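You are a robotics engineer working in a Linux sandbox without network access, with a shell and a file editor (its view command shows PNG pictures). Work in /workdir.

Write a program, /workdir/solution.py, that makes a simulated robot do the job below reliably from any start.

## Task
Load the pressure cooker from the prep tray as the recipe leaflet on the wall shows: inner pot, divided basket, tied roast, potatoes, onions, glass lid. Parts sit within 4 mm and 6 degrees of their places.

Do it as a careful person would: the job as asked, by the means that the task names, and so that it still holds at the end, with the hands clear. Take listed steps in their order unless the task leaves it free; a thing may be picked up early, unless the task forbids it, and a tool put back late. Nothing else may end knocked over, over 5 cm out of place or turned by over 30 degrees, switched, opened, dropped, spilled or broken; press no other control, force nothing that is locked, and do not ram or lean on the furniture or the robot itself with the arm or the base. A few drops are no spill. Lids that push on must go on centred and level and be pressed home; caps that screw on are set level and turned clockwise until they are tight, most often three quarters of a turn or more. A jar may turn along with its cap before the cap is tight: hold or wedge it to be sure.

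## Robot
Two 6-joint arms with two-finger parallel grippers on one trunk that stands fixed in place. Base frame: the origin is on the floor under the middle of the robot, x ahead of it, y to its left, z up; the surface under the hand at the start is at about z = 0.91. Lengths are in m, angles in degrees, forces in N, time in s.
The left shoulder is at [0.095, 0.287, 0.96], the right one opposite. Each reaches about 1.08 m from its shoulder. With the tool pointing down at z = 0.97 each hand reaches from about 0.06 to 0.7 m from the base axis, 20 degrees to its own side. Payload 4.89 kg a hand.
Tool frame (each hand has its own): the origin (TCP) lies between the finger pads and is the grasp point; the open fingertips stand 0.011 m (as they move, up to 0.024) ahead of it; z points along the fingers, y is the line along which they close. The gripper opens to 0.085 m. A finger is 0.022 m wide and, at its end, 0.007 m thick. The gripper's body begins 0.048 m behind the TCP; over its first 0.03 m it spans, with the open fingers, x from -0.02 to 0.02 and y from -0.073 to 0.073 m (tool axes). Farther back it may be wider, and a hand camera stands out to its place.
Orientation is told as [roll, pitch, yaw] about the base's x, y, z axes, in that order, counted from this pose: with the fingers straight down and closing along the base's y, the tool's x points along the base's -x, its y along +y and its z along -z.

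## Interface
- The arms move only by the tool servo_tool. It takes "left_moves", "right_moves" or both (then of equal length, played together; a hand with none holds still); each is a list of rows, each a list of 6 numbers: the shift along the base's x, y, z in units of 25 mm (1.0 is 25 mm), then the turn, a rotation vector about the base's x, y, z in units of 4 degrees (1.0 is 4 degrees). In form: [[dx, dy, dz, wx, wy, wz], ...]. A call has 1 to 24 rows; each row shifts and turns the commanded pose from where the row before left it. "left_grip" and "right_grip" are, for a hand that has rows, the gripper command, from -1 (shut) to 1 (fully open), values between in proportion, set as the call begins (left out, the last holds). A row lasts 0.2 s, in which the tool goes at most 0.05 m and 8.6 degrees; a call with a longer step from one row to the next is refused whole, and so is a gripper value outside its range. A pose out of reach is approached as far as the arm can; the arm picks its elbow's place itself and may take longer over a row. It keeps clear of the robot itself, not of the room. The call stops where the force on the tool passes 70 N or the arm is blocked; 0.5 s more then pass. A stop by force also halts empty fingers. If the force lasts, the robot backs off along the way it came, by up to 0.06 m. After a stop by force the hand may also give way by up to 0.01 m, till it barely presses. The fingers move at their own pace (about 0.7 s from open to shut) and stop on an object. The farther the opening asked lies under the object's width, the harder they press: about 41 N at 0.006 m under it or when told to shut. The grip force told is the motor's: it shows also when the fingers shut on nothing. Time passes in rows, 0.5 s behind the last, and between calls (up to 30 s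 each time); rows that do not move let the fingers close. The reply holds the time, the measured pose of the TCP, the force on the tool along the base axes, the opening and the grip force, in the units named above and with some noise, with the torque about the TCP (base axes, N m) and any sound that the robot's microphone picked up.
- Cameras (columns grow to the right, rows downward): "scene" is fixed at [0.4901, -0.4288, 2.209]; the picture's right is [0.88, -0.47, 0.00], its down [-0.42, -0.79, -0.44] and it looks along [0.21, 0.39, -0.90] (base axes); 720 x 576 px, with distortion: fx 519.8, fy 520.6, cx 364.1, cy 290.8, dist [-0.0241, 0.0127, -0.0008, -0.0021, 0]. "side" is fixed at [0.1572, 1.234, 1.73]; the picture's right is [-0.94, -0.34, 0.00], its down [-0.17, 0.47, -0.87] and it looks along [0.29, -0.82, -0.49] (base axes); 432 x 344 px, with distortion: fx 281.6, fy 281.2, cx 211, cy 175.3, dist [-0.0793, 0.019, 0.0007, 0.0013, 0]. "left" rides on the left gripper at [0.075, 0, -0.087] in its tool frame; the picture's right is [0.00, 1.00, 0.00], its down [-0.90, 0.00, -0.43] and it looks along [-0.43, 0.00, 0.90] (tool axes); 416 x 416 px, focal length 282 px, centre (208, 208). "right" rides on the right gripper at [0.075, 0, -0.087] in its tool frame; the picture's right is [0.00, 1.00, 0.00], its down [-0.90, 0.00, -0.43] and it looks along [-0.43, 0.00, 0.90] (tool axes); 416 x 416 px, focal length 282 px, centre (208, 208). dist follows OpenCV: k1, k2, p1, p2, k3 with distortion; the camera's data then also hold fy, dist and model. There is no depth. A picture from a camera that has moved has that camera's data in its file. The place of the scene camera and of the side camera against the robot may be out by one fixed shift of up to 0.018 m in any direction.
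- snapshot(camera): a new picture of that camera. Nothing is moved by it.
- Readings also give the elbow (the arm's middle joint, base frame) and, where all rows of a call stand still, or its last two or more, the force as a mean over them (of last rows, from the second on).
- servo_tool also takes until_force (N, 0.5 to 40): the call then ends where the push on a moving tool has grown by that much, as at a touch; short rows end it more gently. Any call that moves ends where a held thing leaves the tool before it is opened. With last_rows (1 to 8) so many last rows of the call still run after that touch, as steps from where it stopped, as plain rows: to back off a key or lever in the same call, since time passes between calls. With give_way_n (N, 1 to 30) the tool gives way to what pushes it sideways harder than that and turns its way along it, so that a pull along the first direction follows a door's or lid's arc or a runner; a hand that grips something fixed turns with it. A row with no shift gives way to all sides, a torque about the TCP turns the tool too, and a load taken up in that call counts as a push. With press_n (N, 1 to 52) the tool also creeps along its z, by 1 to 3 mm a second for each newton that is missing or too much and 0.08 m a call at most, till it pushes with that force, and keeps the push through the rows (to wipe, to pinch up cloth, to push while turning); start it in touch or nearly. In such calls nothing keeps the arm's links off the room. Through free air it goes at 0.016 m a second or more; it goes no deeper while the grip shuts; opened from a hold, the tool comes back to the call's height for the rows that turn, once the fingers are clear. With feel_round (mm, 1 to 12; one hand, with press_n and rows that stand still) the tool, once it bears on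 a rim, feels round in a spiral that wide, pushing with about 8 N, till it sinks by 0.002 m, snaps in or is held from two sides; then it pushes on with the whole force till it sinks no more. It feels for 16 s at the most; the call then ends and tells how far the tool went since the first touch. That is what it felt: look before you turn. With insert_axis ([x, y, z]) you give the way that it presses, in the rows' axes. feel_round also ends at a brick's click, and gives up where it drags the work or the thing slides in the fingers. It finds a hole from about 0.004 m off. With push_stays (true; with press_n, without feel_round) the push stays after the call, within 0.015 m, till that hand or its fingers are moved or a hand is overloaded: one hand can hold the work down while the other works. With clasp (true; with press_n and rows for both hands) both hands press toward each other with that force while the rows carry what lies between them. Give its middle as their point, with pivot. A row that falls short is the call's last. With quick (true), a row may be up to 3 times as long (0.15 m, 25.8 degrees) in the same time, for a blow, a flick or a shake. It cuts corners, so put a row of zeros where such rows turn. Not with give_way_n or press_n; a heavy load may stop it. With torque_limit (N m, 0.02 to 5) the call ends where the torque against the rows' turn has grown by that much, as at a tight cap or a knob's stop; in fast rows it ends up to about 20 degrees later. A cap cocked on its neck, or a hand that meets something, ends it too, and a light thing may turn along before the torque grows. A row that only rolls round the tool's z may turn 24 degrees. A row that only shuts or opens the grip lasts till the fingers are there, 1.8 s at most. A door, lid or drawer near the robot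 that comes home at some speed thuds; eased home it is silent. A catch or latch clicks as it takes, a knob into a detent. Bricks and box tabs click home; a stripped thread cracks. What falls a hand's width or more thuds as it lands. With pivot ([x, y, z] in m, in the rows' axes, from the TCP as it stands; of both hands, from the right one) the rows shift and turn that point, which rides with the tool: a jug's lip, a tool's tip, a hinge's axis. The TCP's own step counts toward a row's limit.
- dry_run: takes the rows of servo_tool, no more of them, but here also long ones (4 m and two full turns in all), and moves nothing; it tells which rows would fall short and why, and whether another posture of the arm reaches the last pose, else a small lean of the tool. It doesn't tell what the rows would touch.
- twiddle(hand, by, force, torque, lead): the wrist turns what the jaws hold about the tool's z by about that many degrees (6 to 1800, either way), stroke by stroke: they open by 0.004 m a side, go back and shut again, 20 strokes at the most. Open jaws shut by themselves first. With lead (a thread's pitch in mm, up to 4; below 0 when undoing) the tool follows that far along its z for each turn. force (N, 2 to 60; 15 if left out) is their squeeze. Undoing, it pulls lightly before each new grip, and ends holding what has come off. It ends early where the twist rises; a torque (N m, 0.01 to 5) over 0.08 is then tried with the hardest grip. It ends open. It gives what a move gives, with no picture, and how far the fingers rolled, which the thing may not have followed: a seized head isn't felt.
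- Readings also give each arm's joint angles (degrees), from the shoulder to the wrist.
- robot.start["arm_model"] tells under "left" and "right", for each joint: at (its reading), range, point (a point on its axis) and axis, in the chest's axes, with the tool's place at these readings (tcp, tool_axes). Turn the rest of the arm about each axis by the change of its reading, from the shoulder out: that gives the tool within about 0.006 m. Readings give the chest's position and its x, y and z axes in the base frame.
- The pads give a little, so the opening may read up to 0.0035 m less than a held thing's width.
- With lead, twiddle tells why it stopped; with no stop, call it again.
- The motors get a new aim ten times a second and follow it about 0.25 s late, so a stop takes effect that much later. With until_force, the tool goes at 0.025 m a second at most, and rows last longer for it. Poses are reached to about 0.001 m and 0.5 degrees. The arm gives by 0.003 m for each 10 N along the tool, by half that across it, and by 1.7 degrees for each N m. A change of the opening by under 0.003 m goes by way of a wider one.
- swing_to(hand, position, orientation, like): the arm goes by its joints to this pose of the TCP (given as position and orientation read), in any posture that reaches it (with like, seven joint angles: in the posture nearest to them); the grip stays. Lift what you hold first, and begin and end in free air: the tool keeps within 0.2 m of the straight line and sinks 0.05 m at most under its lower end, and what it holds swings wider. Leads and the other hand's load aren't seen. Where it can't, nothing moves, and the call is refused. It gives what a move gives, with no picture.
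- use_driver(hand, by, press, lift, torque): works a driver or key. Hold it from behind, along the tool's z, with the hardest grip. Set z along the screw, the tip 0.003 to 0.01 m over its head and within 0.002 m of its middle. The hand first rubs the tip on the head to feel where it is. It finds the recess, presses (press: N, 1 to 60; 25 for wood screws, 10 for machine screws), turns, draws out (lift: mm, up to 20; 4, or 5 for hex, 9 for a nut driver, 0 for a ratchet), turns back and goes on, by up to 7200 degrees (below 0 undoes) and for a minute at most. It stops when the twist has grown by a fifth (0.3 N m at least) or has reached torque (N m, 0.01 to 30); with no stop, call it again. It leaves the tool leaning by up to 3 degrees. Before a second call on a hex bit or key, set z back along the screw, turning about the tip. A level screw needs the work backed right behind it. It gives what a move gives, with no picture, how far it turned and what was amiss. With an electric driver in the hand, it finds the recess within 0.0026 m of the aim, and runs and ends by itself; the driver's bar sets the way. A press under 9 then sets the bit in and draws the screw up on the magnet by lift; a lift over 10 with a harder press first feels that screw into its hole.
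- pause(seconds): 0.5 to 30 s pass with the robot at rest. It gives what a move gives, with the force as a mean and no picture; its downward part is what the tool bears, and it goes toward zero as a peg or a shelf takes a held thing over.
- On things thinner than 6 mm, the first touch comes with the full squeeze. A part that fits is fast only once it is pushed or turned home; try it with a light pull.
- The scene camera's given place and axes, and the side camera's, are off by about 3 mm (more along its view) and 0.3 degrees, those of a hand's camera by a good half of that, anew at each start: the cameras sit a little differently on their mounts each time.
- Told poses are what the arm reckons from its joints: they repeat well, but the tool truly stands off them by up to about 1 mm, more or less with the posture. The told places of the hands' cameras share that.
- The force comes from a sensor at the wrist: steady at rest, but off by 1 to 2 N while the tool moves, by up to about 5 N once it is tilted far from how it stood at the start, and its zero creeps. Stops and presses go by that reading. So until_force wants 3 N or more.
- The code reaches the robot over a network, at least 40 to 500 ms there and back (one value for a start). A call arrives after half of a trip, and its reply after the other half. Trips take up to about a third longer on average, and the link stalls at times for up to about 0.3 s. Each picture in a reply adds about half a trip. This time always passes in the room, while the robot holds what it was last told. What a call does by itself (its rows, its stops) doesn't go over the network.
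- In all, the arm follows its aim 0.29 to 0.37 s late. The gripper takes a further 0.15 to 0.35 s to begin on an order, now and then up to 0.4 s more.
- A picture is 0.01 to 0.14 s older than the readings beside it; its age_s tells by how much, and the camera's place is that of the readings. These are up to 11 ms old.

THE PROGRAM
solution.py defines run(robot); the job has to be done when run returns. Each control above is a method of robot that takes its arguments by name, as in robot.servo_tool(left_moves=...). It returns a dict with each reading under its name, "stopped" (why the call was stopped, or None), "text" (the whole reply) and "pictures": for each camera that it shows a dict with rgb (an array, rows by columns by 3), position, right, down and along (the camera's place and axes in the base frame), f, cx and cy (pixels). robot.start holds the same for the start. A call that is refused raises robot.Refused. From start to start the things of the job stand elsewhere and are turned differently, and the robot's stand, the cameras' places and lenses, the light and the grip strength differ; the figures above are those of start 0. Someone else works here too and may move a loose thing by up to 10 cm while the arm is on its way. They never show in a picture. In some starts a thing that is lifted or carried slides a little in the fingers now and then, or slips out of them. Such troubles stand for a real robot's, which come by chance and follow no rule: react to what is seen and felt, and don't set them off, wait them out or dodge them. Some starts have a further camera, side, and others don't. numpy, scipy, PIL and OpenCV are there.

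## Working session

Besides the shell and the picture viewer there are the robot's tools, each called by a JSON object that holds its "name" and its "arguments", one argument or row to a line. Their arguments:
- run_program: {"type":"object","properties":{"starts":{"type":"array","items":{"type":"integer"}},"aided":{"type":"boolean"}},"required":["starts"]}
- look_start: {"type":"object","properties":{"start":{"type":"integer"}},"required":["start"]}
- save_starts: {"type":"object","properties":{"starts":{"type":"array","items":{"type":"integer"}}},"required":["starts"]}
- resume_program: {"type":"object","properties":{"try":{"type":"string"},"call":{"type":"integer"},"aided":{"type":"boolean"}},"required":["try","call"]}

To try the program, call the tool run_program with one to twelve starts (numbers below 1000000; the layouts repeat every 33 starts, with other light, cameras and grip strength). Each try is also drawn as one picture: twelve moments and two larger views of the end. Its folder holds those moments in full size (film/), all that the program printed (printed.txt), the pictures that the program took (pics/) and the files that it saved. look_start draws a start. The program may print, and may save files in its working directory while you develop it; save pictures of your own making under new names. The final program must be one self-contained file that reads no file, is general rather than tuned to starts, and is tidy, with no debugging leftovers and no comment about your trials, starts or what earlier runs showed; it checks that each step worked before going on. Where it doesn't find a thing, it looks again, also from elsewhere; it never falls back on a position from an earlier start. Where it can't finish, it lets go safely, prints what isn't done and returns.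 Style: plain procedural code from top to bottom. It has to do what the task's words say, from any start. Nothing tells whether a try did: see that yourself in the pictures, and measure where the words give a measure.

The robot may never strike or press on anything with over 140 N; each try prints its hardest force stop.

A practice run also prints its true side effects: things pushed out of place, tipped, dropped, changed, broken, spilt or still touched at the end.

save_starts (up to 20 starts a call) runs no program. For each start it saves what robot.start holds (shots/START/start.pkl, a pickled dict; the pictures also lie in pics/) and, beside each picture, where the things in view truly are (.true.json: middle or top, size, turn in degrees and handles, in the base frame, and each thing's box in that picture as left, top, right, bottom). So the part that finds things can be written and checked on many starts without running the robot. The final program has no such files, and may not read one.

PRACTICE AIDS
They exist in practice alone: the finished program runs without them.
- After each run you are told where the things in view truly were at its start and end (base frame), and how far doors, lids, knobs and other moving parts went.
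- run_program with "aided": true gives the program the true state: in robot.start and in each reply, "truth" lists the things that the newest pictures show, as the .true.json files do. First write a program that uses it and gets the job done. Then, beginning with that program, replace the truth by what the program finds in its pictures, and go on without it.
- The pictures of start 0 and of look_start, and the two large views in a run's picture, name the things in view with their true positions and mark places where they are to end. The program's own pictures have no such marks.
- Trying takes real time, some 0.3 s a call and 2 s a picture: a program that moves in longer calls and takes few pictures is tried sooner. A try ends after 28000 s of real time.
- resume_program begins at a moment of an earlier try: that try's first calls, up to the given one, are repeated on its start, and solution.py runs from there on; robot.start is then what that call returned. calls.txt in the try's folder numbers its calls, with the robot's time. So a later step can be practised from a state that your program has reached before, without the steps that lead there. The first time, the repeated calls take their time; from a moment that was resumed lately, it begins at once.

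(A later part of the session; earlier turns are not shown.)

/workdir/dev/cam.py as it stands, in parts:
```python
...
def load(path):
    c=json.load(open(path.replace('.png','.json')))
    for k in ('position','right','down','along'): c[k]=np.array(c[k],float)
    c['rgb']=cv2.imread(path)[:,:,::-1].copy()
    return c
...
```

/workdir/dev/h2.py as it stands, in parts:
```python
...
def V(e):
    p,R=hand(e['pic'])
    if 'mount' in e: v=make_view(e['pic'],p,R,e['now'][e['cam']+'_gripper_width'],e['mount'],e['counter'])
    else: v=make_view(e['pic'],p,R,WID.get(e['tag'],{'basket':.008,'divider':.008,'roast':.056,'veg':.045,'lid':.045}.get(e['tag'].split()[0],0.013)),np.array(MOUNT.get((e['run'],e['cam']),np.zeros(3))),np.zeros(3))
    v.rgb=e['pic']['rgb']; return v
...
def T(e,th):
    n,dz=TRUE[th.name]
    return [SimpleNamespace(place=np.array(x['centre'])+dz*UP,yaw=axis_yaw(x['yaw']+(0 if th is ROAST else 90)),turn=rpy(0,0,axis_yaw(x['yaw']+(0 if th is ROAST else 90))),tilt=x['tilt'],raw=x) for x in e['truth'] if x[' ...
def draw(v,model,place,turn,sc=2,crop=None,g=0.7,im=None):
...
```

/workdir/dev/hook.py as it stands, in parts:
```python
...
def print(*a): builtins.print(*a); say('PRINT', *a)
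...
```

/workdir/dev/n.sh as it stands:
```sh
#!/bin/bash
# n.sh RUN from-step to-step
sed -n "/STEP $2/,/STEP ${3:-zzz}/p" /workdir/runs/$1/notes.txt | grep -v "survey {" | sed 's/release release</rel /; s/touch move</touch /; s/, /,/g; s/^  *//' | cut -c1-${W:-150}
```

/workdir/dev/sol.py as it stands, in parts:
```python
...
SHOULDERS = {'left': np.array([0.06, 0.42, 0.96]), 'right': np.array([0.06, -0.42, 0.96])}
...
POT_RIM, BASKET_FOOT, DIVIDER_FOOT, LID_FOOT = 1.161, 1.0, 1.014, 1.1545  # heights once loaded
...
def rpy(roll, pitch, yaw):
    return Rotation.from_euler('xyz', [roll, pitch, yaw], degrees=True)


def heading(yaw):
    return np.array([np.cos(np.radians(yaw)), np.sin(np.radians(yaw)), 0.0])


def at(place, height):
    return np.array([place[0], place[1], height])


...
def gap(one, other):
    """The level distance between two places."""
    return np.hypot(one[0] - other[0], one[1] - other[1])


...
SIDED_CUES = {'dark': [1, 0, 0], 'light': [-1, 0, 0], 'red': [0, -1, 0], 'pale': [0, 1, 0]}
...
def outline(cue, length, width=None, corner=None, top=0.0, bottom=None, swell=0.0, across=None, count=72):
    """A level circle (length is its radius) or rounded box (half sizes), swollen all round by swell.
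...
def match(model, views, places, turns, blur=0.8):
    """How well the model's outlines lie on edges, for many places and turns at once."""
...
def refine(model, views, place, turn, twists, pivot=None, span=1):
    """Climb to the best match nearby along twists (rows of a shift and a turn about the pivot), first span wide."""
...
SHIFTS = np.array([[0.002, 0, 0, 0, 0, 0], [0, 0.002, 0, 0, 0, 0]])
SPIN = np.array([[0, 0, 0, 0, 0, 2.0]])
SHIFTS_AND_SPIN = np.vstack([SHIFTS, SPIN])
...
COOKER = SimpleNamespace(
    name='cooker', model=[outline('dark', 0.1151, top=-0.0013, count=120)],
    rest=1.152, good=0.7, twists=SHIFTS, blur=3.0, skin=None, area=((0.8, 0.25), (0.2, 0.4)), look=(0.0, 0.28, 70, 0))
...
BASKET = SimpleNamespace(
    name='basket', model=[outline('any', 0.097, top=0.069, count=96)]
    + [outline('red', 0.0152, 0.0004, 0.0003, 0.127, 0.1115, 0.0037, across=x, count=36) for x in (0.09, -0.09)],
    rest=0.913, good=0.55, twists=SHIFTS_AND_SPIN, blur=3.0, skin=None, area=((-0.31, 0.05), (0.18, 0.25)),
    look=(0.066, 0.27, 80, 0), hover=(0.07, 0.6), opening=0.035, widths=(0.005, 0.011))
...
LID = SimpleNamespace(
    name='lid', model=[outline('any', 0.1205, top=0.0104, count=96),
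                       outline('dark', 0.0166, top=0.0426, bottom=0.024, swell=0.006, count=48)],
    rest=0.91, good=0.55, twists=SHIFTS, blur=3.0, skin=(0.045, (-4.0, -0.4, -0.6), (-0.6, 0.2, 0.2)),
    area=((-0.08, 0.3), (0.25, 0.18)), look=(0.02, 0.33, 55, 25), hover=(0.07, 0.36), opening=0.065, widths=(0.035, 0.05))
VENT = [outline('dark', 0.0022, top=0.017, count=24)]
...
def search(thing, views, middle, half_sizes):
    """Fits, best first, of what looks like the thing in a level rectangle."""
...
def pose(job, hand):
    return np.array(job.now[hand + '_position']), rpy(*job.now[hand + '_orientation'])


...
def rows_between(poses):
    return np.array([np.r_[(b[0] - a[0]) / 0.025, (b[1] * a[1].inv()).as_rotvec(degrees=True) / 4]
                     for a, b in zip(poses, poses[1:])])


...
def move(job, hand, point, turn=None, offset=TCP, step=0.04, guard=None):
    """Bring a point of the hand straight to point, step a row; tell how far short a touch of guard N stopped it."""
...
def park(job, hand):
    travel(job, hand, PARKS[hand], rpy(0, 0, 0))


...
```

```bash
cd /workdir && for s in 17 18 27 20; do echo == $s; grep "close left cooker" runs/037_start$s/notes.txt; W=140 dev/n.sh 037_start$s lid | grep -v "touch\|grasp<take_lid<put\|close left"; done; cat > dev/t33.py <<'EOF'
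import sys,glob; sys.path.insert(0,'/workdir/dev')
from h2 import *
L=pickle.load(open('/workdir/runs/037_start26/log.pkl','rb'))
E=[e for e in L if 'put_basket' in e['tag'] and 'look_at' in e['tag']]
ims=[]
for e in E[:1]:
    v=V(e); t=T(e,BASKET)[0]
    f=refine(BASKET.model,[v],at(t.place,BASKET.rest),t.turn,SHIFTS_AND_SPIN,span=2)
    print(t.place*1000,(f.place-t.place)*1000,f.score,[match([p],[v],f.place,f.turn)[0] for p in BASKET.model])
    print([(g.place.round(3).tolist(),round(g.yaw),round(g.score,2)) for g in search(BASKET,[v],at(t.place,BASKET.rest),(0.13,0.13))])
    ims.append(draw(v,BASKET.model,t.place,t.turn,sc=2))
cv2.imwrite('/workdir/view/a.png',np.hstack(ims)[...,::-1])
EOF
python3 dev/t33.py
```

```text
== 17
   #16 close left cooker score 1.70 err [1.5,-1.7,0.0] TRUE [0.0,0.0,1031.0] y-92 t0
#340 STEP lid t819
#342 pot_placed<basket_placed<put_lid inner pot score 1.45 err [1.4,-1.9,-0.0] TRUE [-1.0,1.0,1078.0] y-20 t0
#349 rel slide<pot_placed t835 p[-108.0,20.0,1178.3] o[-0.1,0.0,79.1] F[-3.1,1.5,-3.1] w0.0135 g42 
#355 pot_placed<basket_placed<put_lid inner pot score 1.46 err [0.5,-1.6,-0.0] TRUE [2.0,0.0,1078.0] y-20 t0
#359 see_basket<basket_placed<put_lid basket score 1.28 err [0.6,-1.4,0.0] yaw -0.5 TRUE [2.0,-1.0,1065.0] y-92 t0
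vent -1
#368 shut t871 p[-14.5,291.9,962.1] o[0.2,-25.1,25.0] F[-2.1,-1.0,5.3] w0.0448 g42 
press 8 t898 p[-4.1,-4.3,1211.9] o[-0.3,-24.8,24.1] F[2.7,0.2,3.6] w0.0448 g41 
press 48 t909 p[-5.2,-5.0,1206.9] o[0.0,-25.3,23.9] F[0.9,-0.1,3.6] w0.0448 g41 
#381 rel seat_lid<put_lid t909 p[-5.2,-5.0,1206.9] o[0.0,-25.3,23.9] F[0.9,-0.1,3.6] w0.0448 g41 
#387 lid_placed lid score 1.11 err [1.7,-1.6,-2.0] TRUE [-1.0,-1.0,1179.0] y-92 t0
#387 lid_placed lid score 0.90 err [-0.2,-1.7,-2.0] TRUE [-1.0,-1.0,1179.0] y-92 t0
#390 grasp<take_lid<lid_placed lid score 0.81 last 0.80 err [1.3,-0.2,-2.0] TRUE [-1.0,-1.0,1179.0] y-92 t0
#393 shut t932 p[-7.4,-5.8,1206.3] o[-0.1,-25.1,25.1] F[-3.9,-2.8,6.2] w0.0448 g41 
#395 rel lid_placed t935 p[-4.7,-4.1,1206.5] o[-0.1,-25.0,25.0] F[-7.1,-3.9,7.5] w0.0448 g41 
#401 lid_placed lid score 1.10 err [1.7,-2.0,-2.0] TRUE [2.0,1.0,1179.0] y-92 t0
#401 lid_placed lid score 0.98 err [-0.7,-2.0,-2.0] TRUE [2.0,1.0,1179.0] y-92 t0
PRINT The cooker is loaded.
== 18
   #15 close left cooker score 1.55 err [0.8,-1.4,0.0] TRUE [0.0,0.0,1031.0] y-92 t0
#334 STEP lid t777
#336 pot_placed<basket_placed<put_lid inner pot score 1.28 err [0.5,-1.0,-0.0] TRUE [0.0,1.0,1078.0] y-93 t0
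#343 rel slide<pot_placed t792 p[-109.5,20.4,1178.2] o[-0.1,-0.1,79.0] F[-4.1,2.8,-1.5] w0.0137 g43 
#349 pot_placed<basket_placed<put_lid inner pot score 1.31 err [0.0,-1.1,-0.0] TRUE [1.0,0.0,1078.0] y-92 t0
#353 see_basket<basket_placed<put_lid basket score 1.23 err [0.5,-1.1,0.0] yaw -0.1 TRUE [0.0,0.0,1065.0] y89 t0
vent -1
#362 shut t827 p[-16.3,292.2,962.1] o[0.0,-24.9,24.6] F[1.9,0.3,3.0] w0.0449 g42 
press 8 t852 p[-5.4,-3.4,1213.8] o[-0.1,-24.9,24.0] F[2.3,1.8,4.0] w0.0449 g42 
press 48 t864 p[-6.3,-4.0,1210.4] o[-0.2,-25.1,24.0] F[-2.8,1.8,3.0] w0.0449 g42 
#375 rel seat_lid<put_lid t864 p[-6.3,-4.0,1210.4] o[-0.2,-25.1,24.0] F[-2.8,1.8,3.0] w0.0449 g42 
#381 lid_placed lid score 1.26 err [1.4,-1.0,-2.0] TRUE [-1.0,-1.0,1179.0] y-94 t0
#381 lid_placed lid score 0.90 err [-0.7,-0.6,-2.0] TRUE [-1.0,-1.0,1179.0] y-94 t0
#384 grasp<take_lid<lid_placed lid score 0.83 last 0.75 err [-0.7,-1.1,-2.0] TRUE [-1.0,-1.0,1179.0] y-94 t0
#387 shut t884 p[-8.6,-5.4,1206.4] o[-0.1,-25.0,25.1] F[-2.8,2.6,6.8] w0.0445 g42 
#389 rel lid_placed t888 p[-6.3,-5.2,1206.5] o[-0.1,-24.8,25.1] F[-8.8,1.5,5.4] w0.0445 g42 
#395 lid_placed lid score 1.27 err [1.6,-1.0,-2.0] TRUE [2.0,-1.0,1179.0] y-94 t0
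#395 lid_placed lid score 0.95 err [-1.2,-0.7,-2.0] TRUE [2.0,-1.0,1179.0] y-94 t0
PRINT The cooker is loaded.
== 27
   #16 close left cooker score 1.54 err [0.6,-0.8,0.0] TRUE [0.0,0.0,1031.0] y-92 t0
#341 STEP lid t827
#343 pot_placed<basket_placed<put_lid inner pot score 1.30 err [0.1,-0.2,-0.0] TRUE [0.0,0.0,1078.0] y-92 t0
#347 see_basket<basket_placed<put_lid basket score 1.09 err [-0.4,-0.2,0.0] yaw 0.7 TRUE [0.0,0.0,1065.0] y-92 t0
vent 0
#356 shut t854 p[-13.9,292.3,963.0] o[0.1,-25.2,25.1] F[-1.7,-1.4,2.4] w0.0449 g41 
press 8 t880 p[-5.4,-2.4,1210.9] o[-0.2,-24.7,24.8] F[1.1,1.6,2.2] w0.0449 g41 
press 48 t892 p[-6.4,-3.9,1207.7] o[-0.1,-25.1,25.2] F[-1.1,-2.7,4.3] w0.0449 g41 
#369 rel seat_lid<put_lid t892 p[-6.4,-3.9,1207.7] o[-0.1,-25.1,25.2] F[-1.1,-2.7,4.3] w0.0449 g41 
#375 lid_placed lid score 1.17 err [1.1,-0.8,-2.0] TRUE [-2.0,-1.0,1179.0] y-90 t0
#375 lid_placed lid score 0.84 err [-1.1,-0.8,-2.0] TRUE [-2.0,-1.0,1179.0] y-90 t0
#378 grasp<take_lid<lid_placed lid score 0.75 last 0.73 err [1.1,1.6,-2.0] TRUE [-2.0,-1.0,1179.0] y-90 t0
#381 shut t914 p[-7.4,-4.0,1207.6] o[0.1,-25.3,24.9] F[0.3,-5.1,8.5] w0.0449 g42 
#383 rel lid_placed t919 p[-3.4,-1.9,1207.6] o[0.0,-25.1,25.0] F[-7.1,-1.8,7.0] w0.0449 g42 
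#389 lid_placed lid score 1.18 err [1.2,-0.2,-2.0] TRUE [2.0,1.0,1179.0] y-90 t0
#389 lid_placed lid score 0.91 err [-1.2,-0.2,-2.0] TRUE [2.0,1.0,1179.0] y-90 t0
#392 grasp<take_lid<lid_placed lid score 0.78 last 0.65 err [-0.7,-0.4,-2.0] TRUE [2.0,1.0,1179.0] y-90 t0
#395 shut t941 p[-6.0,-3.1,1207.6] o[-0.2,-25.0,25.2] F[-0.7,-2.0,7.4] w0.0449 g42 
#397 rel lid_placed t944 p[-6.0,-3.6,1207.6] o[-0.2,-25.0,25.3] F[-1.2,8.8,7.6] w0.0449 g40 
#403 lid_placed lid score 1.19 err [1.2,-0.6,-2.0] TRUE [2.0,1.0,1179.0] y-90 t0
#403 lid_placed lid score 0.91 err [-1.2,-0.6,-2.0] TRUE [2.0,1.0,1179.0] y-90 t0
PRINT The cooker is loaded.
== 20
   #15 close left cooker score 1.75 err [-0.2,-0.6,0.0] TRUE [0.0,0.0,1031.0] y-92 t0
#406 STEP lid t949
#408 pot_placed<basket_placed<put_lid inner pot score 1.49 err [-0.2,-0.3,-0.0] TRUE [0.0,0.0,1078.0] y-92 t0
#412 see_basket<basket_placed<put_lid basket score 1.08 err [-1.1,-0.3,0.0] yaw 0.1 TRUE [0.0,-1.0,1065.0] y-93 t0
vent -1
#421 shut t976 p[-18.2,291.6,961.3] o[-0.2,-24.5,25.1] F[-4.6,-2.0,6.7] w0.0449 g42 
press 8 t1002 p[-7.2,-2.8,1211.6] o[-0.6,-25.2,24.6] F[0.5,0.7,3.6] w0.0449 g42 
press 48 t1013 p[-8.1,-2.7,1209.6] o[-0.2,-25.2,24.1] F[-2.6,1.4,3.7] w0.0449 g42 
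#434 rel seat_lid<put_lid t1013 p[-8.1,-2.7,1209.6] o[-0.2,-25.2,24.1] F[-2.6,1.4,3.7] w0.0449 g42 
#440 lid_placed lid score 1.16 err [0.8,-0.6,-2.0] TRUE [-1.0,0.0,1179.0] y-94 t0
#440 lid_placed lid score 0.89 err [-1.4,-0.3,-2.0] TRUE [-1.0,0.0,1179.0] y-94 t0
#443 grasp<take_lid<lid_placed lid score 0.80 last 0.70 err [-1.4,-0.3,-2.0] TRUE [-1.0,0.0,1179.0] y-94 t0
#446 shut t1035 p[-8.8,-3.3,1205.8] o[-0.1,-25.3,25.0] F[-3.0,-0.3,4.6] w0.0445 g42 
#448 rel lid_placed t1038 p[-6.0,-3.2,1205.8] o[0.0,-25.1,24.9] F[-8.3,2.1,6.4] w0.0445 g42 
#454 lid_placed lid score 1.14 err [1.4,-0.5,-2.0] TRUE [1.0,0.0,1179.0] y-94 t0
#454 lid_placed lid score 0.96 err [-1.0,-0.2,-2.0] TRUE [1.0,0.0,1179.0] y-94 t0
PRINT The cooker is loaded.
[453. 351. 914.] [ 0.4 -1.  -1. ] 0.9378430852813037 [np.float64(0.7627581349773523), np.float64(1.2774727095536524), np.float64(1.0651066618194915)]
[([0.448, 0.351, 0.913], 63, np.float64(0.4)), ([0.438, 0.294, 0.913], -30, np.float64(0.2))]
```

View /workdir/view/a.png

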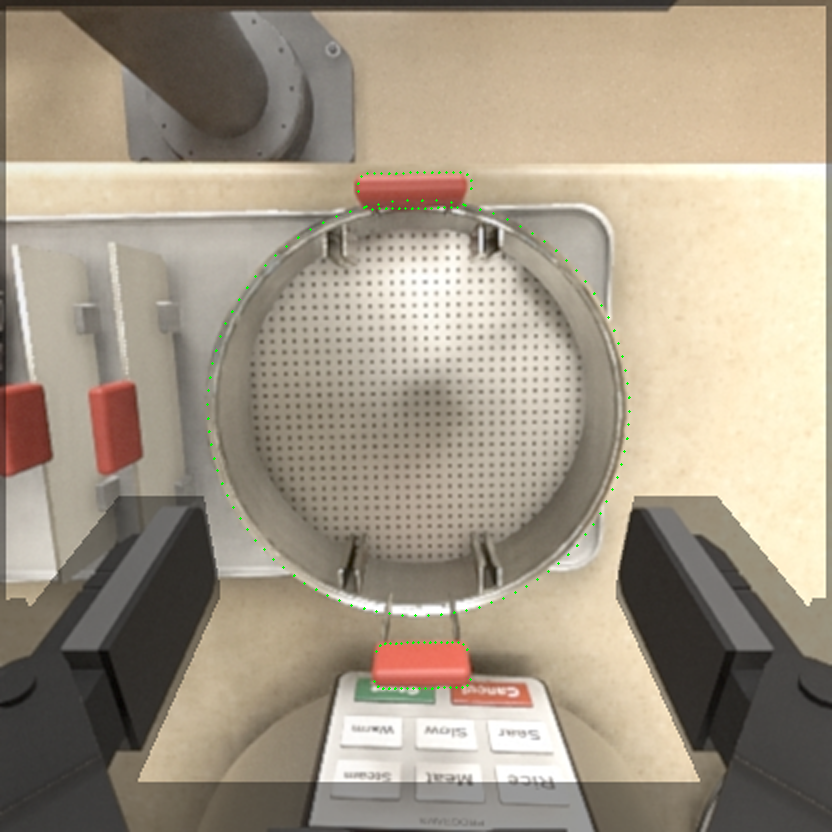

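```bash
cd /workdir && cat > dev/t34.py <<'EOF'
import sys,glob; sys.path.insert(0,'/workdir/dev')
from h2 import *
ims=[]; R={}
def grips(c): return [outline(c, 0.0152, 0.0004, 0.0003, 0.127, 0.1115, 0.0037, across=x, count=36) for x in (0.09, -0.09)]
for d in sorted(glob.glob('/workdir/runs/02[58]_*')+glob.glob('/workdir/runs/03[47]*')):
    try: L=pickle.load(open(d+'/log.pkl','rb'))
    except Exception: continue
    E0=[x for x in L if 'find_cooker' in x['tag']][-1]; c=T(E0,COOKER)[0]
    ce=(refine(COOKER.model,[V(E0)],c.place,rpy(0,0,0),SHIFTS).place-c.place)[:2]*1000
    for e in [e for e in L if 'look_at_cooker<lid_placed' in e['tag']][-1:]:
        v=V(e); t=T(e,LID)[0]; b=T(e,BASKET)
        if gap(t.place,c.place)>0.02 or not b: print(d,'no basket truth'); continue
        b=b[0]
        k=refine(LID.model[1:],[v],at(c.place,LID_FOOT),rpy(0,0,0),SHIFTS,span=8)
        f=refine(LID.model,[v],k.place,k.turn,SHIFTS)
        s='%s knob %s full %s'%(d[-11:],(k.place-t.place)[:2]*1000-ce,(f.place-t.place)[:2]*1000-ce)
        R.setdefault('knob',[]).append((k.place-t.place)[:2]*1000-ce); R.setdefault('full',[]).append((f.place-t.place)[:2]*1000-ce)
        for cue in ('red','tint'):
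            g=refine(grips(cue),[v],at(c.place,BASKET_FOOT),rpy(0,0,-2),SHIFTS_AND_SPIN,span=3)
            r=np.r_[(g.place-b.place)[:2]*1000-ce,g.yaw-b.yaw]; R.setdefault(cue,[]).append(r)
            s+=' | %s %s %.2f'%(cue,r,g.score)
        print(s)
for k,v in R.items(): print(k,np.mean(v,0).round(2).tolist(),np.std(v,0).round(2).tolist())
EOF
python3 dev/t34.py
```

```text
/025_start0 knob [-1.7  0.7] full [-1.1  0.4] | red [-0.7 -0.4 -0.3] 0.54 | tint [-0.4 -0.5 -0.3] 0.98
/025_start1 knob [-1.2  0.4] full [-0.8  0.5] | red [-0.9  0.7 -0.3] 0.63 | tint [-0.9  0.7 -0.3] 1.14
025_start21 knob [0.1 0. ] full [-0.4  0.1] | red [-0.1 15.6  9.5] 0.17 | tint [ 1.3 -4.1 -1.9] 0.45
025_start23 knob [-0.1  0.4] full [-0.7  0.3] | red [-1.5 25.1 14.6] 0.25 | tint [-0.1  2.4  1.9] 0.68
025_start24 knob [0.3 0.3] full [-0.1  0.1] | red [ 0.2 -0.9 -0.1] 0.33 | tint [-1.1  8.9  6.9] 0.34
/025_start3 knob [-0.4  0.4] full [-0.9  0.1] | red [-1.1 -0.1  0. ] 0.33 | tint [-1.   0.1  0.5] 0.55
/025_start6 knob [-0.6 -0.5] full [-1.  -0.5] | red [ 0.1 23.5 15.3] 0.20 | tint [-0.2  1.1  1. ] 0.62
/025_start8 knob [-1.   0.1] full [-1.3  0.2] | red [-0.9 16.3  9.1] 0.20 | tint [-1.1 -4.4 -2.7] 0.46
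028_start35 knob [-0.7  0.3] full [-0.8  0. ] | red [-0.3  0.3  0.5] 0.35 | tint [-0.8  0.3  0.7] 0.58
028_start37 knob [-1.7  0.4] full [-1.5  0.7] | red [-2.1  0.3  0.1] 0.47 | tint [-2.   0.5  0. ] 0.82
028_start40 knob [-0.6 -1. ] full [-1.1 -0.7] | red [-0.7  0.1  0. ] 0.37 | tint [-1.4  0.3  0. ] 0.58
028_start44 knob [-1.4 -0.1] full [-1.1 -0.2] | red [-0.9  0.   0.3] 0.69 | tint [-0.9  0.1  0.3] 1.11
028_start63 knob [ 0.3 -0.3] full [-0.9 -0.3] | red [-0.4 22.5 13.9] 0.21 | tint [ 1.5 -3.7 -2.4] 0.40
034_start38 knob [-0.6  0.1] full [-0.6  0.7] | red [ 0.5 -0.4 -0.6] 0.64 | tint [ 0.5 -0.4 -0.6] 1.12
034_start44 knob [-0.9  0. ] full [-0.5  0. ] | red [-0.9  0.1  0.3] 0.74 | tint [-0.9  0.1  0.3] 1.19
034_start45 knob [-1.3 -0.1] full [-1.2  0. ] | red [-0.7  0.7 -0.3] 0.34 | tint [-0.2  0.7 -0.3] 0.61
034_start46 knob [-0.3  0.6] full [-0.5  0.6] | red [-0.5  0.3  0.3] 0.66 | tint [-0.7  0.3  0.3] 1.01
034_start69 knob [-1.3  0.1] full [-1.1  0.1] | red [-0.4  0.   0.4] 0.29 | tint [-0.5 -0.1  0.3] 0.57
034_start71 knob [-1.   0.4] full [-0.9  0.3] | red [-0.3 -0.2 -0.1] 0.51 | tint [-0.6 -0.1 -0.1] 0.89
034_start75 knob [0.3 0.5] full [-0.5  0.7] | red [-0.4 -0.2 -0.1] 0.60 | tint [-0.5 -0.3  0. ] 1.02
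034_start80 knob [-1.3  0.1] full [-1.7  0.4] | red [-0.4 14.2  8.5] 0.23 | tint [ 0.2 -4.5 -2.6] 0.36
037_start15 knob [-1.7  0.1] full [-0.8  0.1] | red [-0.5 -0.1  0.1] 0.61 | tint [-0.7 -0.1  0.3] 0.99
037_start16 knob [-0.7  0.3] full [-0.7  0.3] | red [ 0.3 -0.3  0.5] 0.35 | tint [ 0.2 -0.5  1.1] 0.56
037_start17 knob [-1.7 -0.1] full [-1.7 -0.3] | red [-1.5 -0.4  0.4] 0.58 | tint [-1.  -0.1  0.1] 0.93
037_start18 knob [-0.9  0.8] full [-1.5  0.5] | red [ 1.9 14.7  9.1] 0.21 | tint [0.5 0.3 0.5] 0.58
037_start19 knob [-1.6 -0.1] full [-1.5 -0.1] | red [ 0.1 -0.1 -0.1] 0.46 | tint [ 0.1 -0.3  0.4] 0.69
037_start20 knob [-0.1  0.3] full [-0.4  0.3] | red [-0.3 -0.5 -0.6] 0.37 | tint [-0.3 -0.8 -0.4] 0.60
037_start22 knob [-2.   0.1] full [-1.5  0.1] | red [-0.5 -0.5  0.5] 0.57 | tint [-0.4 -0.6  0.4] 0.99
037_start25 knob [0.  0.1] full [-0.3  0.1] | red [-0.4 15.5  8.9] 0.25 | tint [ 0.6 -5.  -3.4] 0.52
037_start27 knob [-0.9  0. ] full [-1.3  0.1] | red [-0.1  0.  -0.7] 0.56 | tint [-0.1 -0.1 -0.5] 0.91
037_start75 knob [-1.3  0. ] full [-1.3 -0.1] | red [ 0.1 -0.5 -0.4] 0.59 | tint [-0.1 -0.6 -0.4] 1.00
knob [-0.84, 0.14] [0.65, 0.35]
full [-0.96, 0.15] [0.42, 0.34]
red [-0.43, 4.69, 2.86] [0.71, 8.39, 5.06]
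tint [-0.35, -0.34, -0.03] [0.74, 2.42, 1.72]
```

```bash
cd /workdir && cat > dev/t35.py <<'EOF'
import sys,glob; sys.path.insert(0,'/workdir/dev')
from h2 import *
ims=[]; R={}
sol.SIDED_CUES['faint']=[0,-5,0]
def grips(c): return [outline(c, 0.0152, 0.0004, 0.0003, 0.127, 0.1115, 0.0037, across=x, count=36) for x in (0.09, -0.09)]
def tabs(c):
    out=[]
    for y in (0.035,-0.035):
        p=outline(c, 0.0175, 0.0015, 0.0003, 0.093, 0.069, 0.0024, count=36); p.points=p.points+[0,y,0]; out.append(p)
    return out
for d in sorted(glob.glob('/workdir/runs/02[58]_*')+glob.glob('/workdir/runs/03[47]*')):
    try: L=pickle.load(open(d+'/log.pkl','rb'))
    except Exception: continue
    E0=[x for x in L if 'find_cooker' in x['tag']][-1]; c=T(E0,COOKER)[0]
    ce=(refine(COOKER.model,[V(E0)],c.place,rpy(0,0,0),SHIFTS).place-c.place)[:2]*1000
    for e in [e for e in L if 'look_at_cooker<lid_placed' in e['tag']][-1:]:
        v=V(e); t=T(e,LID)[0]; b=T(e,BASKET)
        if gap(t.place,c.place)>0.02 or not b: print(d,'no basket truth'); continue
        b=b[0]
        k=refine(LID.model[1:],[v],at(c.place,LID_FOOT),rpy(0,0,0),SHIFTS,span=8)
        f=refine(LID.model,[v],k.place,k.turn,SHIFTS)
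        s=d[-11:]
        for name,m,tw in (('g',grips('faint'),SPIN),('gt',grips('faint')+tabs('faint'),SHIFTS_AND_SPIN),('tint',grips('tint'),SPIN)):
            g=refine(m,[v],at(f.place,BASKET_FOOT),rpy(0,0,-2),tw,span=3)
            r=np.r_[(g.place-b.place)[:2]*1000-ce,g.yaw-b.yaw]; R.setdefault(name,[]).append(r)
            s+=' | %s %s %.2f'%(name,r,g.score)
        spins=np.arange(-20,20,0.25); sc=match(VENT,[v],[f.place+[0.0009,0,0]+0.085*heading(-90+a) for a in spins],f.turn)
        r=spins[sc.argmax()]-(t.raw['yaw']+90); R.setdefault('vent',[]).append([r])
        print(s,'vent %.1f %.2f'%(r,sc.max()))
        if d[-11:] in ('025_start21','034_start80'): ims.append(draw(v,grips('red')+tabs('red'),at(b.place,BASKET_FOOT),b.turn,sc=2,crop=600,g=1))
for k,v in R.items(): print(k,np.mean(v,0).round(2).tolist(),np.std(v,0).round(2).tolist())
cv2.imwrite('/workdir/view/a.png',np.hstack(ims)[...,::-1])
EOF
python3 dev/t35.py
```

```text
/025_start0 | g [-3.1  1.4 -1.1] 0.69 | gt [-0.5 -1.  -0.4] 0.96 | tint [-3.1  1.4 -1.4] 0.59 vent -3.0 0.83
/025_start1 | g [-2.8 -0.5 -0.4] 0.84 | gt [-0.8  0.5 -0.3] 1.08 | tint [-2.8 -0.5 -0.1] 0.77 vent -3.0 0.77
025_start21 | g [0.6 0.1 0.9] 0.18 | gt [-0.4 -0.1  0.6] 0.55 | tint [0.6 0.1 0.7] 0.42 vent -2.8 0.77
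025_start23 | g [-2.7  0.3 -4.4] 0.08 | gt [-0.6 -0.5  0.1] 0.56 | tint [-2.7  0.3 -3.4] 0.35 vent -2.0 1.07
025_start24 | g [-2.1  0.1  8.6] 0.25 | gt [ 0.6 -1.1 -0.1] 0.67 | tint [-2.1  0.1  1.6] 0.25 vent -1.8 0.93
/025_start3 | g [-5.9  1.1  5.1] 0.06 | gt [-0.7 -0.5  0. ] 0.68 | tint [-5.9  1.1  0.1] 0.22 vent -1.8 0.81
/025_start6 | g [-2.  -0.5  0. ] 0.17 | gt [-1.7 -0.2  0.1] 0.58 | tint [-2.  -0.5  0.3] 0.42 vent -2.5 0.80
/025_start8 | g [-2.3 -0.8  0.5] 0.09 | gt [-0.3 -0.   0.1] 0.52 | tint [-2.3 -0.8 -0.5] 0.32 vent -2.5 0.65
028_start35 | g [0.2 1.  0.3] 0.56 | gt [-0.3 -0.2  0.4] 0.78 | tint [0.2 1.  0.5] 0.50 vent -2.0 0.79
028_start37 | g [-2.5  0.7  0. ] 0.84 | gt [-1.1  0.7  0. ] 0.94 | tint [-2.5  0.7  0. ] 0.81 vent -2.8 0.57
028_start40 | g [-1.1 -0.7  0.1] 0.56 | gt [-0.7  0.   0. ] 0.78 | tint [-1.1 -0.7 -0.1] 0.55 vent -2.5 0.90
028_start44 | g [-0.1 -0.2  0.1] 1.11 | gt [-0.9 -0.1  0.3] 1.10 | tint [-0.1 -0.2  0.1] 1.04 vent -3.0 0.87
028_start63 | g [-1.9 -0.3 -0.6] 0.12 | gt [0.3 0.5 0.1] 0.54 | tint [-1.9 -0.3  0.1] 0.16 vent -2.8 0.73
034_start38 | g [-0.6 -0.3 -0.6] 1.00 | gt [ 0.5 -0.1 -0.5] 1.07 | tint [-0.6 -0.3 -0.6] 0.95 vent -3.0 0.53
034_start44 | g [-1.5  0.   0.3] 1.18 | gt [-0.8  0.4  0.3] 1.17 | tint [-1.5  0.   0.3] 1.12 vent -2.8 1.02
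034_start45 | g [-2.2  1.  -0.3] 0.44 | gt [-0.9  0.9 -0.3] 0.75 | tint [-2.2  1.  -0.7] 0.38 vent -2.2 0.82
034_start46 | g [-0.5 -1.4  0.1] 1.03 | gt [-0.6  0.1  0.3] 1.06 | tint [-0.5 -1.4  0.9] 0.92 vent -2.8 0.85
034_start69 | g [-2.1  0.1  0.4] 0.35 | gt [-0.5 -0.9  0.3] 0.66 | tint [-2.1  0.1  0.5] 0.32 vent -2.5 0.76
034_start71 | g [-0.9  1.3  0.3] 0.86 | gt [-0.3 -0.1 -0.3] 0.92 | tint [-0.9  1.3  0.1] 0.81 vent -2.2 0.89
034_start75 | g [ 0.5 -0.3 -0.1] 1.02 | gt [-0.6 -0.6 -0.3] 1.03 | tint [ 0.5 -0.3 -0. ] 0.92 vent 23.5 0.33
034_start80 | g [ 0.3 -0.6  0.1] 0.25 | gt [ 0.2 -0.2  0.3] 0.54 | tint [ 0.3 -0.6  0.7] 0.37 vent -3.0 0.52
037_start15 | g [-1.8  0.1  0.1] 0.93 | gt [-0.6 -0.4  0.1] 1.04 | tint [-1.8  0.1  0.3] 0.88 vent -2.5 0.94
037_start16 | g [-1.7 -0.7  0.9] 0.32 | gt [ 0.4 -0.4  0.7] 0.69 | tint [-1.7 -0.7  0.9] 0.31 vent -2.2 1.02
037_start17 | g [-2.7  0.7  0.3] 0.84 | gt [-1.4 -0.3  0.3] 0.96 | tint [-2.7  0.7  0.3] 0.80 vent -2.2 0.76
037_start18 | g [-0.5  0.5 -0.3] 0.19 | gt [ 0.7  0.4 -0.1] 0.55 | tint [-0.5  0.5  0.3] 0.47 vent -2.2 0.83
037_start19 | g [-1.5 -0.1  0.3] 0.71 | gt [-0.1  0.   0. ] 0.90 | tint [-1.5 -0.1  0.3] 0.58 vent -2.5 0.85
037_start20 | g [-0.4  1.3  0.4] 0.52 | gt [-0.4 -0.5 -0.4] 0.77 | tint [-0.4  1.3 -0.4] 0.51 vent -2.2 0.87
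037_start22 | g [-0.5  1.1  1. ] 0.95 | gt [-0.5 -0.6  0.5] 1.03 | tint [-0.5  1.1  1.1] 0.88 vent -3.0 0.84
037_start25 | g [-0.3  1.1  0.1] 0.23 | gt [0.  0.1 0. ] 0.52 | tint [-0.3  1.1  0.5] 0.42 vent -2.8 1.21
037_start27 | g [-1.3  0.1 -0.5] 0.86 | gt [-0.2 -0.  -0.5] 0.94 | tint [-1.3  0.1 -0.5] 0.80 vent -2.2 0.56
037_start75 | g [-0.3 -0.1 -0.4] 1.06 | gt [-0.1 -0.5 -0.4] 0.99 | tint [-0.3 -0.1 -0.4] 0.99 vent -2.8 0.82
g [-1.41, 0.18, 0.36] [1.34, 0.73, 1.98]
gt [-0.39, -0.15, 0.03] [0.54, 0.46, 0.31]
tint [-1.41, 0.18, 0.05] [1.34, 0.73, 0.86]
vent [-1.68] [4.61]
```

View /workdir/view/a.png

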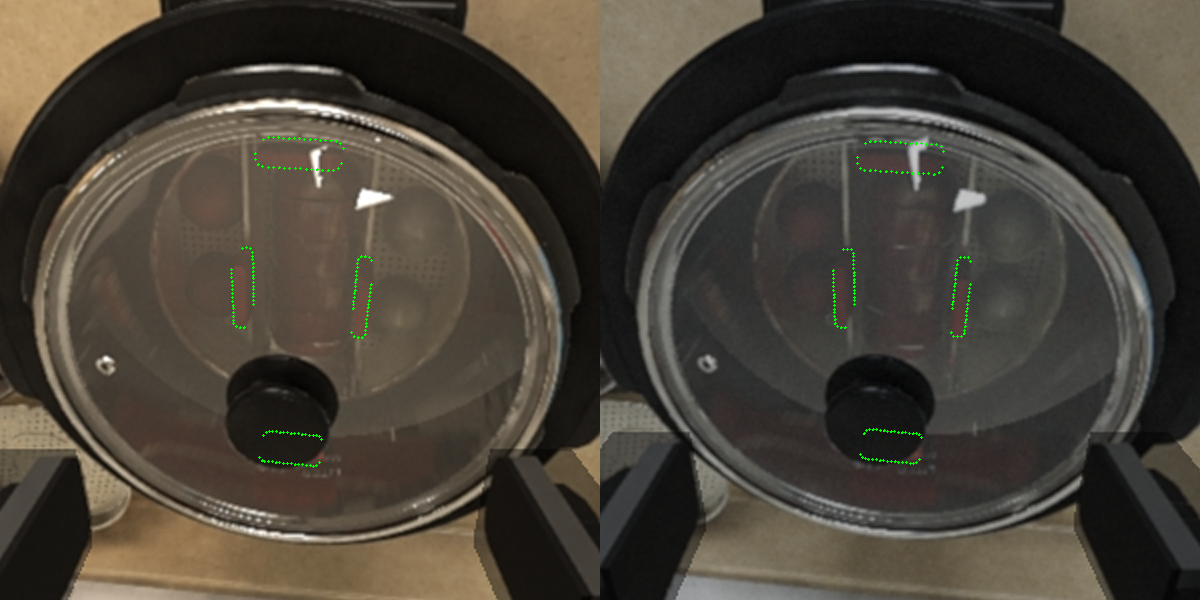

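```bash
cd /workdir && cat dev/sol.py > solution.py && cat >> solution.py <<'EOF'


def run(robot):
    job = SimpleNamespace(robot=robot, now=robot.start, hand='left', turns={hand: rpy(0, 0, 0) for hand in SHOULDERS})
    out = open('map.txt', 'w'); why = {}
    park(job, 'right'); park(job, 'left')
    for hand, ys in (('left', np.arange(0.1, -0.36, -0.05)), ('right', np.arange(0.1, -0.36, -0.05))):
        job.hand = hand
        move(job, hand, np.array([0.45, 0.1 if hand == 'left' else -0.2, 1.22]), rpy(0, 0, 0))
        for pitch in (5.5, -14):
            print(hand, pitch, file=out)
            for x in (0.24, 0.28, 0.32, 0.36, 0.4):
                s = ''
                for y in ys:
                    poses = [pose(job, hand)] + [(np.array([x, y, z]), rpy(0, pitch, 0)) for z in (1.22, 0.95)]
                    t = robot.dry_run(**{hand + '_moves': rows_between(poses).tolist()})['text']
                    ok = 'every row is in reach' in t
                    s += ' .' if ok else ' X'
                    if not ok: why[hand, pitch, x, round(y, 2)] = t
                print(x, s, file=out)
        park(job, hand)
    for k, t in why.items(): print(k, t.replace('\n', ' ')[:400], file=out)
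    out.close()
EOF
cat > dev/t36.py <<'EOF'
import sys,glob; sys.path.insert(0,'/workdir/dev')
from h2 import *
D=[]
for d in sorted(glob.glob('/workdir/runs/028_*')+glob.glob('/workdir/runs/03[47]*')):
    L=pickle.load(open(d+'/log.pkl','rb'))
    for k,tag in enumerate(('find<put_lid','look_at_cooker<lid_placed')):
        for e in [e for e in L if tag in e['tag']][-1:]:
            v=V(e); t=T(e,LID)[0]; f=refine(LID.model,[v],at(t.place,LID_FOOT if k else LID.rest),rpy(0,0,0),SHIFTS,span=2)
            D.append((k,v,f.place,t.raw['yaw']))
res=[]
for z in np.arange(0.010,0.024,0.001):
    m=[outline('dark',0.0022,top=z,count=24)]
    for r in (0.083,0.084,0.085,0.086,0.087):
        A=np.arange(-6,6,0.25); S=np.array([match(m,[v],[p+r*heading(y+a) for a in A],rpy(0,0,0)) for k,v,p,y in D]); K=np.array([x[0] for x in D])
        res.append((S.max(1).mean().round(3),round(z,3),r,[ (np.median(A[S[K==k].argmax(1)]),S[K==k].max(1).mean().round(2)) for k in (0,1)]))
for r in sorted(res,key=lambda r:-r[0])[:8]: print(r)
print([r for r in res if r[1]==0.017 and r[2]==0.085])
EOF
python3 dev/t36.py | sed 's/np.float64//g'
```

```text
((1.058), (0.018), 0.085, [((-1.5), (1.25)), ((-2.25), (0.87))])
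((1.033), (0.017), 0.085, [((-1.0), (1.25)), ((-2.0), (0.81))])
((1.029), (0.019), 0.085, [((-2.0), (1.25)), ((-2.75), (0.81))])
((1.005), (0.02), 0.084, [((-2.25), (1.21)), ((-3.25), (0.8))])
((1.004), (0.021), 0.084, [((-2.75), (1.2)), ((-3.5), (0.81))])
((0.958), (0.022), 0.084, [((-3.0), (1.2)), ((-3.75), (0.72))])
((0.954), (0.019), 0.084, [((-1.75), (1.21)), ((-2.75), (0.7))])
((0.951), (0.016), 0.085, [((-0.75), (1.25)), ((-1.5), (0.65))])
[((1.033), (0.017), 0.085, [((-1.0), (1.25)), ((-2.0), (0.81))])]
```

{"name": "run_program", "arguments": {
  "starts": [10],
  "aided": true
}}

```text
start 10: the program ran to its end; ended at 54 s after 206 calls; force stops 0; side effects: none; picture: runs/038_start10/film.png
truly, at the start (base frame, m): inner pot middle [0.436, 0.61, 0.992], turned -85.0 degrees; roasting basket middle [0.379, 0.36, 0.977], turned 114.0 degrees; basket divider middle [0.4, 0.114, 0.955], turned -91.0 degrees; basket divider middle [0.399, 0.069, 0.955], turned -91.0 degrees; tied roast middle [0.374, 0.003, 0.942], turned 177.0 degrees; red potato middle [0.351, -0.086, 0.935], turned -91.0 degrees; white onion middle [0.441, -0.089, 0.936], turned -91.0 degrees; red potato middle [0.312, -0.171, 0.935], turned -108.0 degrees; white onion middle [0.446, -0.272, 0.932], turned 44.0 degrees; glass lid middle [0.704, 0.556, 0.935], turned -90.0 degrees; minus key middle [0.56, 0.309, 1.068], slid to -0.0 (shut 0.0, open 0.002); plus key middle [0.557, 0.222, 1.068], slid to -0.0 (shut 0.0, open 0.002); rice paddle middle [0.568, -0.162, 0.915], turned -87.0 degrees; beef roast middle [0.679, -0.394, 0.94]; rice key middle [0.56, 0.301, 1.022], slid to -0.0 (shut 0.0, open 0.002); meat key middle [0.558, 0.266, 1.022], slid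 to -0.0 (shut 0.0, open 0.002)
truly, at the end (base frame, m): inner pot middle [0.436, 0.61, 0.992], turned -85.0 degrees; roasting basket middle [0.379, 0.36, 0.977], turned 114.0 degrees; basket divider middle [0.4, 0.114, 0.955], turned -91.0 degrees; basket divider middle [0.399, 0.069, 0.955], turned -91.0 degrees; tied roast middle [0.374, 0.003, 0.942], turned 177.0 degrees; red potato middle [0.351, -0.086, 0.935], turned -91.0 degrees; white onion middle [0.441, -0.089, 0.936], turned -91.0 degrees; red potato middle [0.312, -0.171, 0.935], turned -108.0 degrees; white onion middle [0.446, -0.272, 0.932], turned 44.0 degrees; glass lid middle [0.704, 0.556, 0.935], turned -90.0 degrees; minus key middle [0.56, 0.309, 1.068], slid to -0.0 (shut 0.0, open 0.002); rice key middle [0.56, 0.301, 1.022], slid to -0.0 (shut 0.0, open 0.002); plus key middle [0.557, 0.222, 1.068], slid to -0.0 (shut 0.0, open 0.002); meat key middle [0.558, 0.266, 1.022], slid to -0.0 (shut 0.0, open 0.002); sear key middle [0.56, 0.301, 0.993], slid to -0.0 (shut 0.0, open 0.002)
truly, parts that move: minus key slides from 0 (shut) to 2 (open) mm: -0 at the start, -0 to -0 on the way, -0 at the end; plus key slides from 0 (shut) to 2 (open) mm: -0 at the start, -0 to -0 on the way, -0 at the end; rice key slides from 0 (shut) to 2 (open) mm: -0 at the start, -0 to -0 on the way, -0 at the end; meat key slides from 0 (shut) to 2 (open) mm: -0 at the start, -0 to -0 on the way, -0 at the end; steam key slides from 0 (shut) to 2 (open) mm: -0 at the start, -0 to -0 on the way, -0 at the end; sear key slides from 0 (shut) to 2 (open) mm: -0 at the start, -0 to -0 on the way, -0 at the end; warm key slides from 0 (shut) to 2 (open) mm: -0 at the start, -0 to -0 on the way, -0 at the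 end; slow key slides from 0 (shut) to 2 (open) mm: -0 at the start, -0 to -0 on the way, -0 at the end
```

```bash
cd /workdir && head -70 runs/038_start10/map.txt | cut -c1-330; cat runs/038_start10/printed.txt | head
```

```text
left 5.5
0.24  . . . . . X X X X X
0.28  . . . . . X X X X X
0.32  . . . . . . . . X X
0.36  . . . . . . . . X X
0.4  . . . . . . . X X X
left -14
0.24  . . . . X X X X X X
0.28  . . . . . X X X X X
0.32  . . . . . X X X X X
0.36  . . . . . . . X X X
0.4  . . . . . . . . . X
right 5.5
0.24  . . . . . . . . . .
0.28  . . . . . . . . . .
0.32  . . . . . . . . . .
0.36  . . . . . . . . . .
0.4  . . . . . . . . . .
right -14
0.24  . . . . . . . . X X
0.28  . . . . . . . . . X
0.32  . . . . . . . . . .
0.36  . . . . . . . . . .
0.4  . . . . . . . . . .
('left', 5.5, 0.24, np.float64(-0.15)) left hand would fall short: row 1, 2 (row 1: the arm would meet the other arm; short by 0.036 m and 1.0 degrees; another posture of the arm reaches the last pose)
('left', 5.5, 0.24, np.float64(-0.2)) left hand would fall short: row 1, 2 (row 1: the arm would meet the other arm; short by 0.08 m and 2.0 degrees; another posture of the arm reaches the last pose)
('left', 5.5, 0.24, np.float64(-0.25)) left hand would fall short: row 1, 2 (row 1: the arm would meet the other arm; short by 0.119 m and 1.0 degrees; no clear posture reaches the last pose from here)
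('left', 5.5, 0.24, np.float64(-0.3)) left hand would fall short: row 1, 2 (row 1: the arm would meet the other arm; short by 0.154 m and 2.0 degrees; no clear posture reaches the last pose from here)
('left', 5.5, 0.24, np.float64(-0.35)) left hand would fall short: row 1, 2 (row 1: the arm would meet the other arm; short by 0.186 m and 2.0 degrees; no clear posture reaches the last pose from here)
('left', 5.5, 0.28, np.float64(-0.15)) left hand would fall short: row 1, 2 (row 1: the arm would meet the other arm; short by 0.015 m and 0.0 degrees; another posture of the arm reaches the last pose)
('left', 5.5, 0.28, np.float64(-0.2)) left hand would fall short: row 1, 2 (row 1: the arm would meet the other arm; short by 0.051 m and 1.0 degrees; another posture of the arm reaches the last pose)
('left', 5.5, 0.28, np.float64(-0.25)) left hand would fall short: row 1, 2 (row 1: the arm would meet the other arm; short by 0.082 m and 1.0 degrees; another posture of the arm reaches the last pose)
('left', 5.5, 0.28, np.float64(-0.3)) left hand would fall short: row 1, 2 (row 1: the arm would meet the other arm; short by 0.103 m and 1.0 degrees; no clear posture reaches the last pose from here; it does with the tool turned by [-21.0, 21.0, 2.0] degrees about the base axes)
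('left', 5.5, 0.28, np.float64(-0.35)) left hand would fall short: row 1, 2 (row 1: joint 3 at its end (1 is at the shoulder); short by 0.066 m and 1.0 degrees; no clear posture reaches the last pose from here)
('left', 5.5, 0.32, np.float64(-0.3)) left hand would fall short: row 1, 2 (row 1: joint 3 at its end (1 is at the shoulder); short by 0.023 m and 0.0 degrees; no clear posture reaches the last pose from here; it does with the tool turned by [-15.0, 0.0, 1.0] degrees about the base axes)
('left', 5.5, 0.32, np.float64(-0.35)) left hand would fall short: row 1, 2 (row 1: joint 3 at its end (1 is at the shoulder); short by 0.08 m and 2.0 degrees; no clear posture reaches the last pose from here; it does with the tool turned by [-11.0, 11.0, 1.0] degrees about the base axes)
('left', 5.5, 0.36, np.float64(-0.3)) left hand would fall short: row 1 (row 1: joint 3 at its end (1 is at the shoulder); short by 0.042 m and 1.0 degrees; another posture of the arm reaches the last pose)
('left', 5.5, 0.36, np.float64(-0.35)) left hand would fall short: row 1, 2 (row 1: joint 3 at its end (1 is at the shoulder); short by 0.096 m and 1.0 degrees; another posture of the arm reaches the last pose)
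('left', 5.5, 0.4, np.float64(-0.25)) left hand would fall short: row 1 (row 1: joint 3 at its end (1 is at the shoulder); short by 0.009 m and 0.0 degrees; another posture of the arm reaches the last pose)
('left', 5.5, 0.4, np.float64(-0.3)) left hand would fall short: row 1, 2 (row 1: joint 3 at its end (1 is at the shoulder); short by 0.061 m and 1.0 degrees; another posture of the arm reaches the last pose)
('left', 5.5, 0.4, np.float64(-0.35)) left hand would fall short: row 1, 2 (row 1: joint 3 at its end (1 is at the shoulder); short by 0.113 m and 1.0 degrees; another posture of the arm reaches the last pose)
('left', -14, 0.24, np.float64(-0.1)) left hand would fall short: row 1, 2 (row 1: the arm would meet the other arm; short by 0.008 m and 0.0 degrees; another posture of the arm reaches the last pose)
('left', -14, 0.24, np.float64(-0.15)) left hand would fall short: row 1, 2 (row 1: the arm would meet the other arm; short by 0.042 m and 2.0 degrees; another posture of the arm reaches the last pose)
('left', -14, 0.24, np.float64(-0.2)) left hand would fall short: row 1, 2 (row 1: the arm would meet the other arm; short by 0.092 m and 4.0 degrees; no clear posture reaches the last pose from here; it does with the tool turned by [-15.0, 0.0, -4.0] degrees about the base axes)
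('left', -14, 0.24, np.float64(-0.25)) left hand would fall short: row 1, 2 (row 1: the arm would meet the other arm; short by 0.135 m and 5.0 degrees; no clear posture reaches the last pose from here)
('left', -14, 0.24, np.float64(-0.3)) left hand would fall short: row 1, 2 (row 1: the arm would meet the other arm; short by 0.174 m and 5.0 degrees; no clear posture reaches the last pose from here)
('left', -14, 0.24, np.float64(-0.35)) left hand would fall short: row 1, 2 (row 1: the arm would meet the other arm; short by 0.211 m and 6.0 degrees; no clear posture reaches the last pose from here)
('left', -14, 0.28, np.float64(-0.15)) left hand would fall short: row 1, 2 (row 1: the arm would meet the other arm; short by 0.028 m and 1.0 degrees; another posture of the arm reaches the last pose)
('left', -14, 0.28, np.float64(-0.2)) left hand would fall short: row 1, 2 (row 1: the arm would meet the other arm; short by 0.071 m and 3.0 degrees; another posture of the arm reaches the last pose)
('left', -14, 0.28, np.float64(-0.25)) left hand would fall short: row 1, 2 (row 1: the arm would meet the other arm; short by 0.108 m and 4.0 degrees; no clear posture reaches the last pose from here; it does with the tool turned by [-10.0, 11.0, -3.0] degrees about the base axes)
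('left', -14, 0.28, np.float64(-0.3)) left hand would fall short: row 1, 2 (row 1: the arm would meet the other arm; short by 0.142 m and 4.0 degrees; no clear posture reaches the last pose from here)
('left', -14, 0.28, np.float64(-0.35)) left hand would fall short: row 1, 2 (row 1: the arm would meet the other arm; short by 0.173 m and 5.0 degrees; no clear posture reaches the last pose from here)
('left', -14, 0.32, np.float64(-0.15)) left hand would fall short: row 1 (row 1: the arm would meet the other arm; short by 0.006 m and 0.0 degrees; another posture of the arm reaches the last pose)
('left', -14, 0.32, np.float64(-0.2)) left hand would fall short: row 1, 2 (row 1: the arm would meet the other arm; short by 0.039 m and 2.0 degrees; another posture of the arm reaches the last pose)
('left', -14, 0.32, np.float64(-0.25)) left hand would fall short: row 1, 2 (row 1: the arm would meet the other arm; short by 0.067 m and 3.0 degrees; no clear posture reaches the last pose from here; it does with the tool turned by [-15.0, 0.0, -4.0] degrees about the base axes)
('left', -14, 0.32, np.float64(-0.3)) left hand would fall short: row 1, 2 (row 1: the arm would meet the other arm; short by 0.079 m and 3.0 degrees; no clear posture reaches the last pose from here; it does with the tool turned by [-21.0, 21.0, -5.0] degrees about the base axes)
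('left', -14, 0.32, np.float64(-0.35)) left hand would fall short: row 1, 2 (row 1: joint 3 at its end (1 is at the shoulder); short by 0.032 m and 1.0 degrees; no clear posture reaches the last pose from here)
('left', -14, 0.36, np.float64(-0.25)) left hand would fall short: row 2 (row 2: the arm would meet the other arm; short by 0.2 m and 0.0 degrees; another posture of the arm reaches the last pose)
('left', -14, 0.36, np.float64(-0.3)) left hand would fall short: row 2 (row 2: the arm would meet the other arm; short by 0.232 m and 0.0 degrees; no clear posture reaches the last pose from here; it does with the tool turned by [-15.0, 0.0, -4.0] degrees about the base axes)
('left', -14, 0.36, np.float64(-0.35)) left hand would fall short: row 1, 2 (row 1: joint 3 at its end (1 is at the shoulder); short by 0.044 m and 1.0 degrees; no clear posture reaches the last pose from here; it does with the tool turned by [-10.0, 11.0, -3.0] degrees about the base axes)
('left', -14, 0.4, np.float64(-0.35)) left hand would fall short: row 1, 2 (row 1: joint 3 at its end (1 is at the shoulder); short by 0.058 m and 1.0 degrees; another posture of the arm reaches the last pose)
('right', -14, 0.24, np.float64(-0.3)) right hand would fall short: row 2 (row 2: the arm would meet the robot's body; short by 0.014 m and 0.0 degrees; no clear posture reaches the last pose from here; it does with the tool turned by [-15.0, 0.0, -4.0] degrees about the base axes)
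('right', -14, 0.24, np.float64(-0.35)) right hand would fall short: row 2 (row 2: the arm would meet the robot's body; short by 0.058 m and 0.0 degrees; no clear posture reaches the last pose from here; it does with the tool turned by [-15.0, 0.0, -4.0] degrees about the base axes)
('right', -14, 0.28, np.float64(-0.35)) right hand would fall short: row 2 (row 2: the arm would meet the robot's body; short by 0.004 m and 0.0 degrees; no clear posture reaches the last pose from here; it does with the tool turned by [-15.0, 0.0, -4.0] degrees about the base axes)
```

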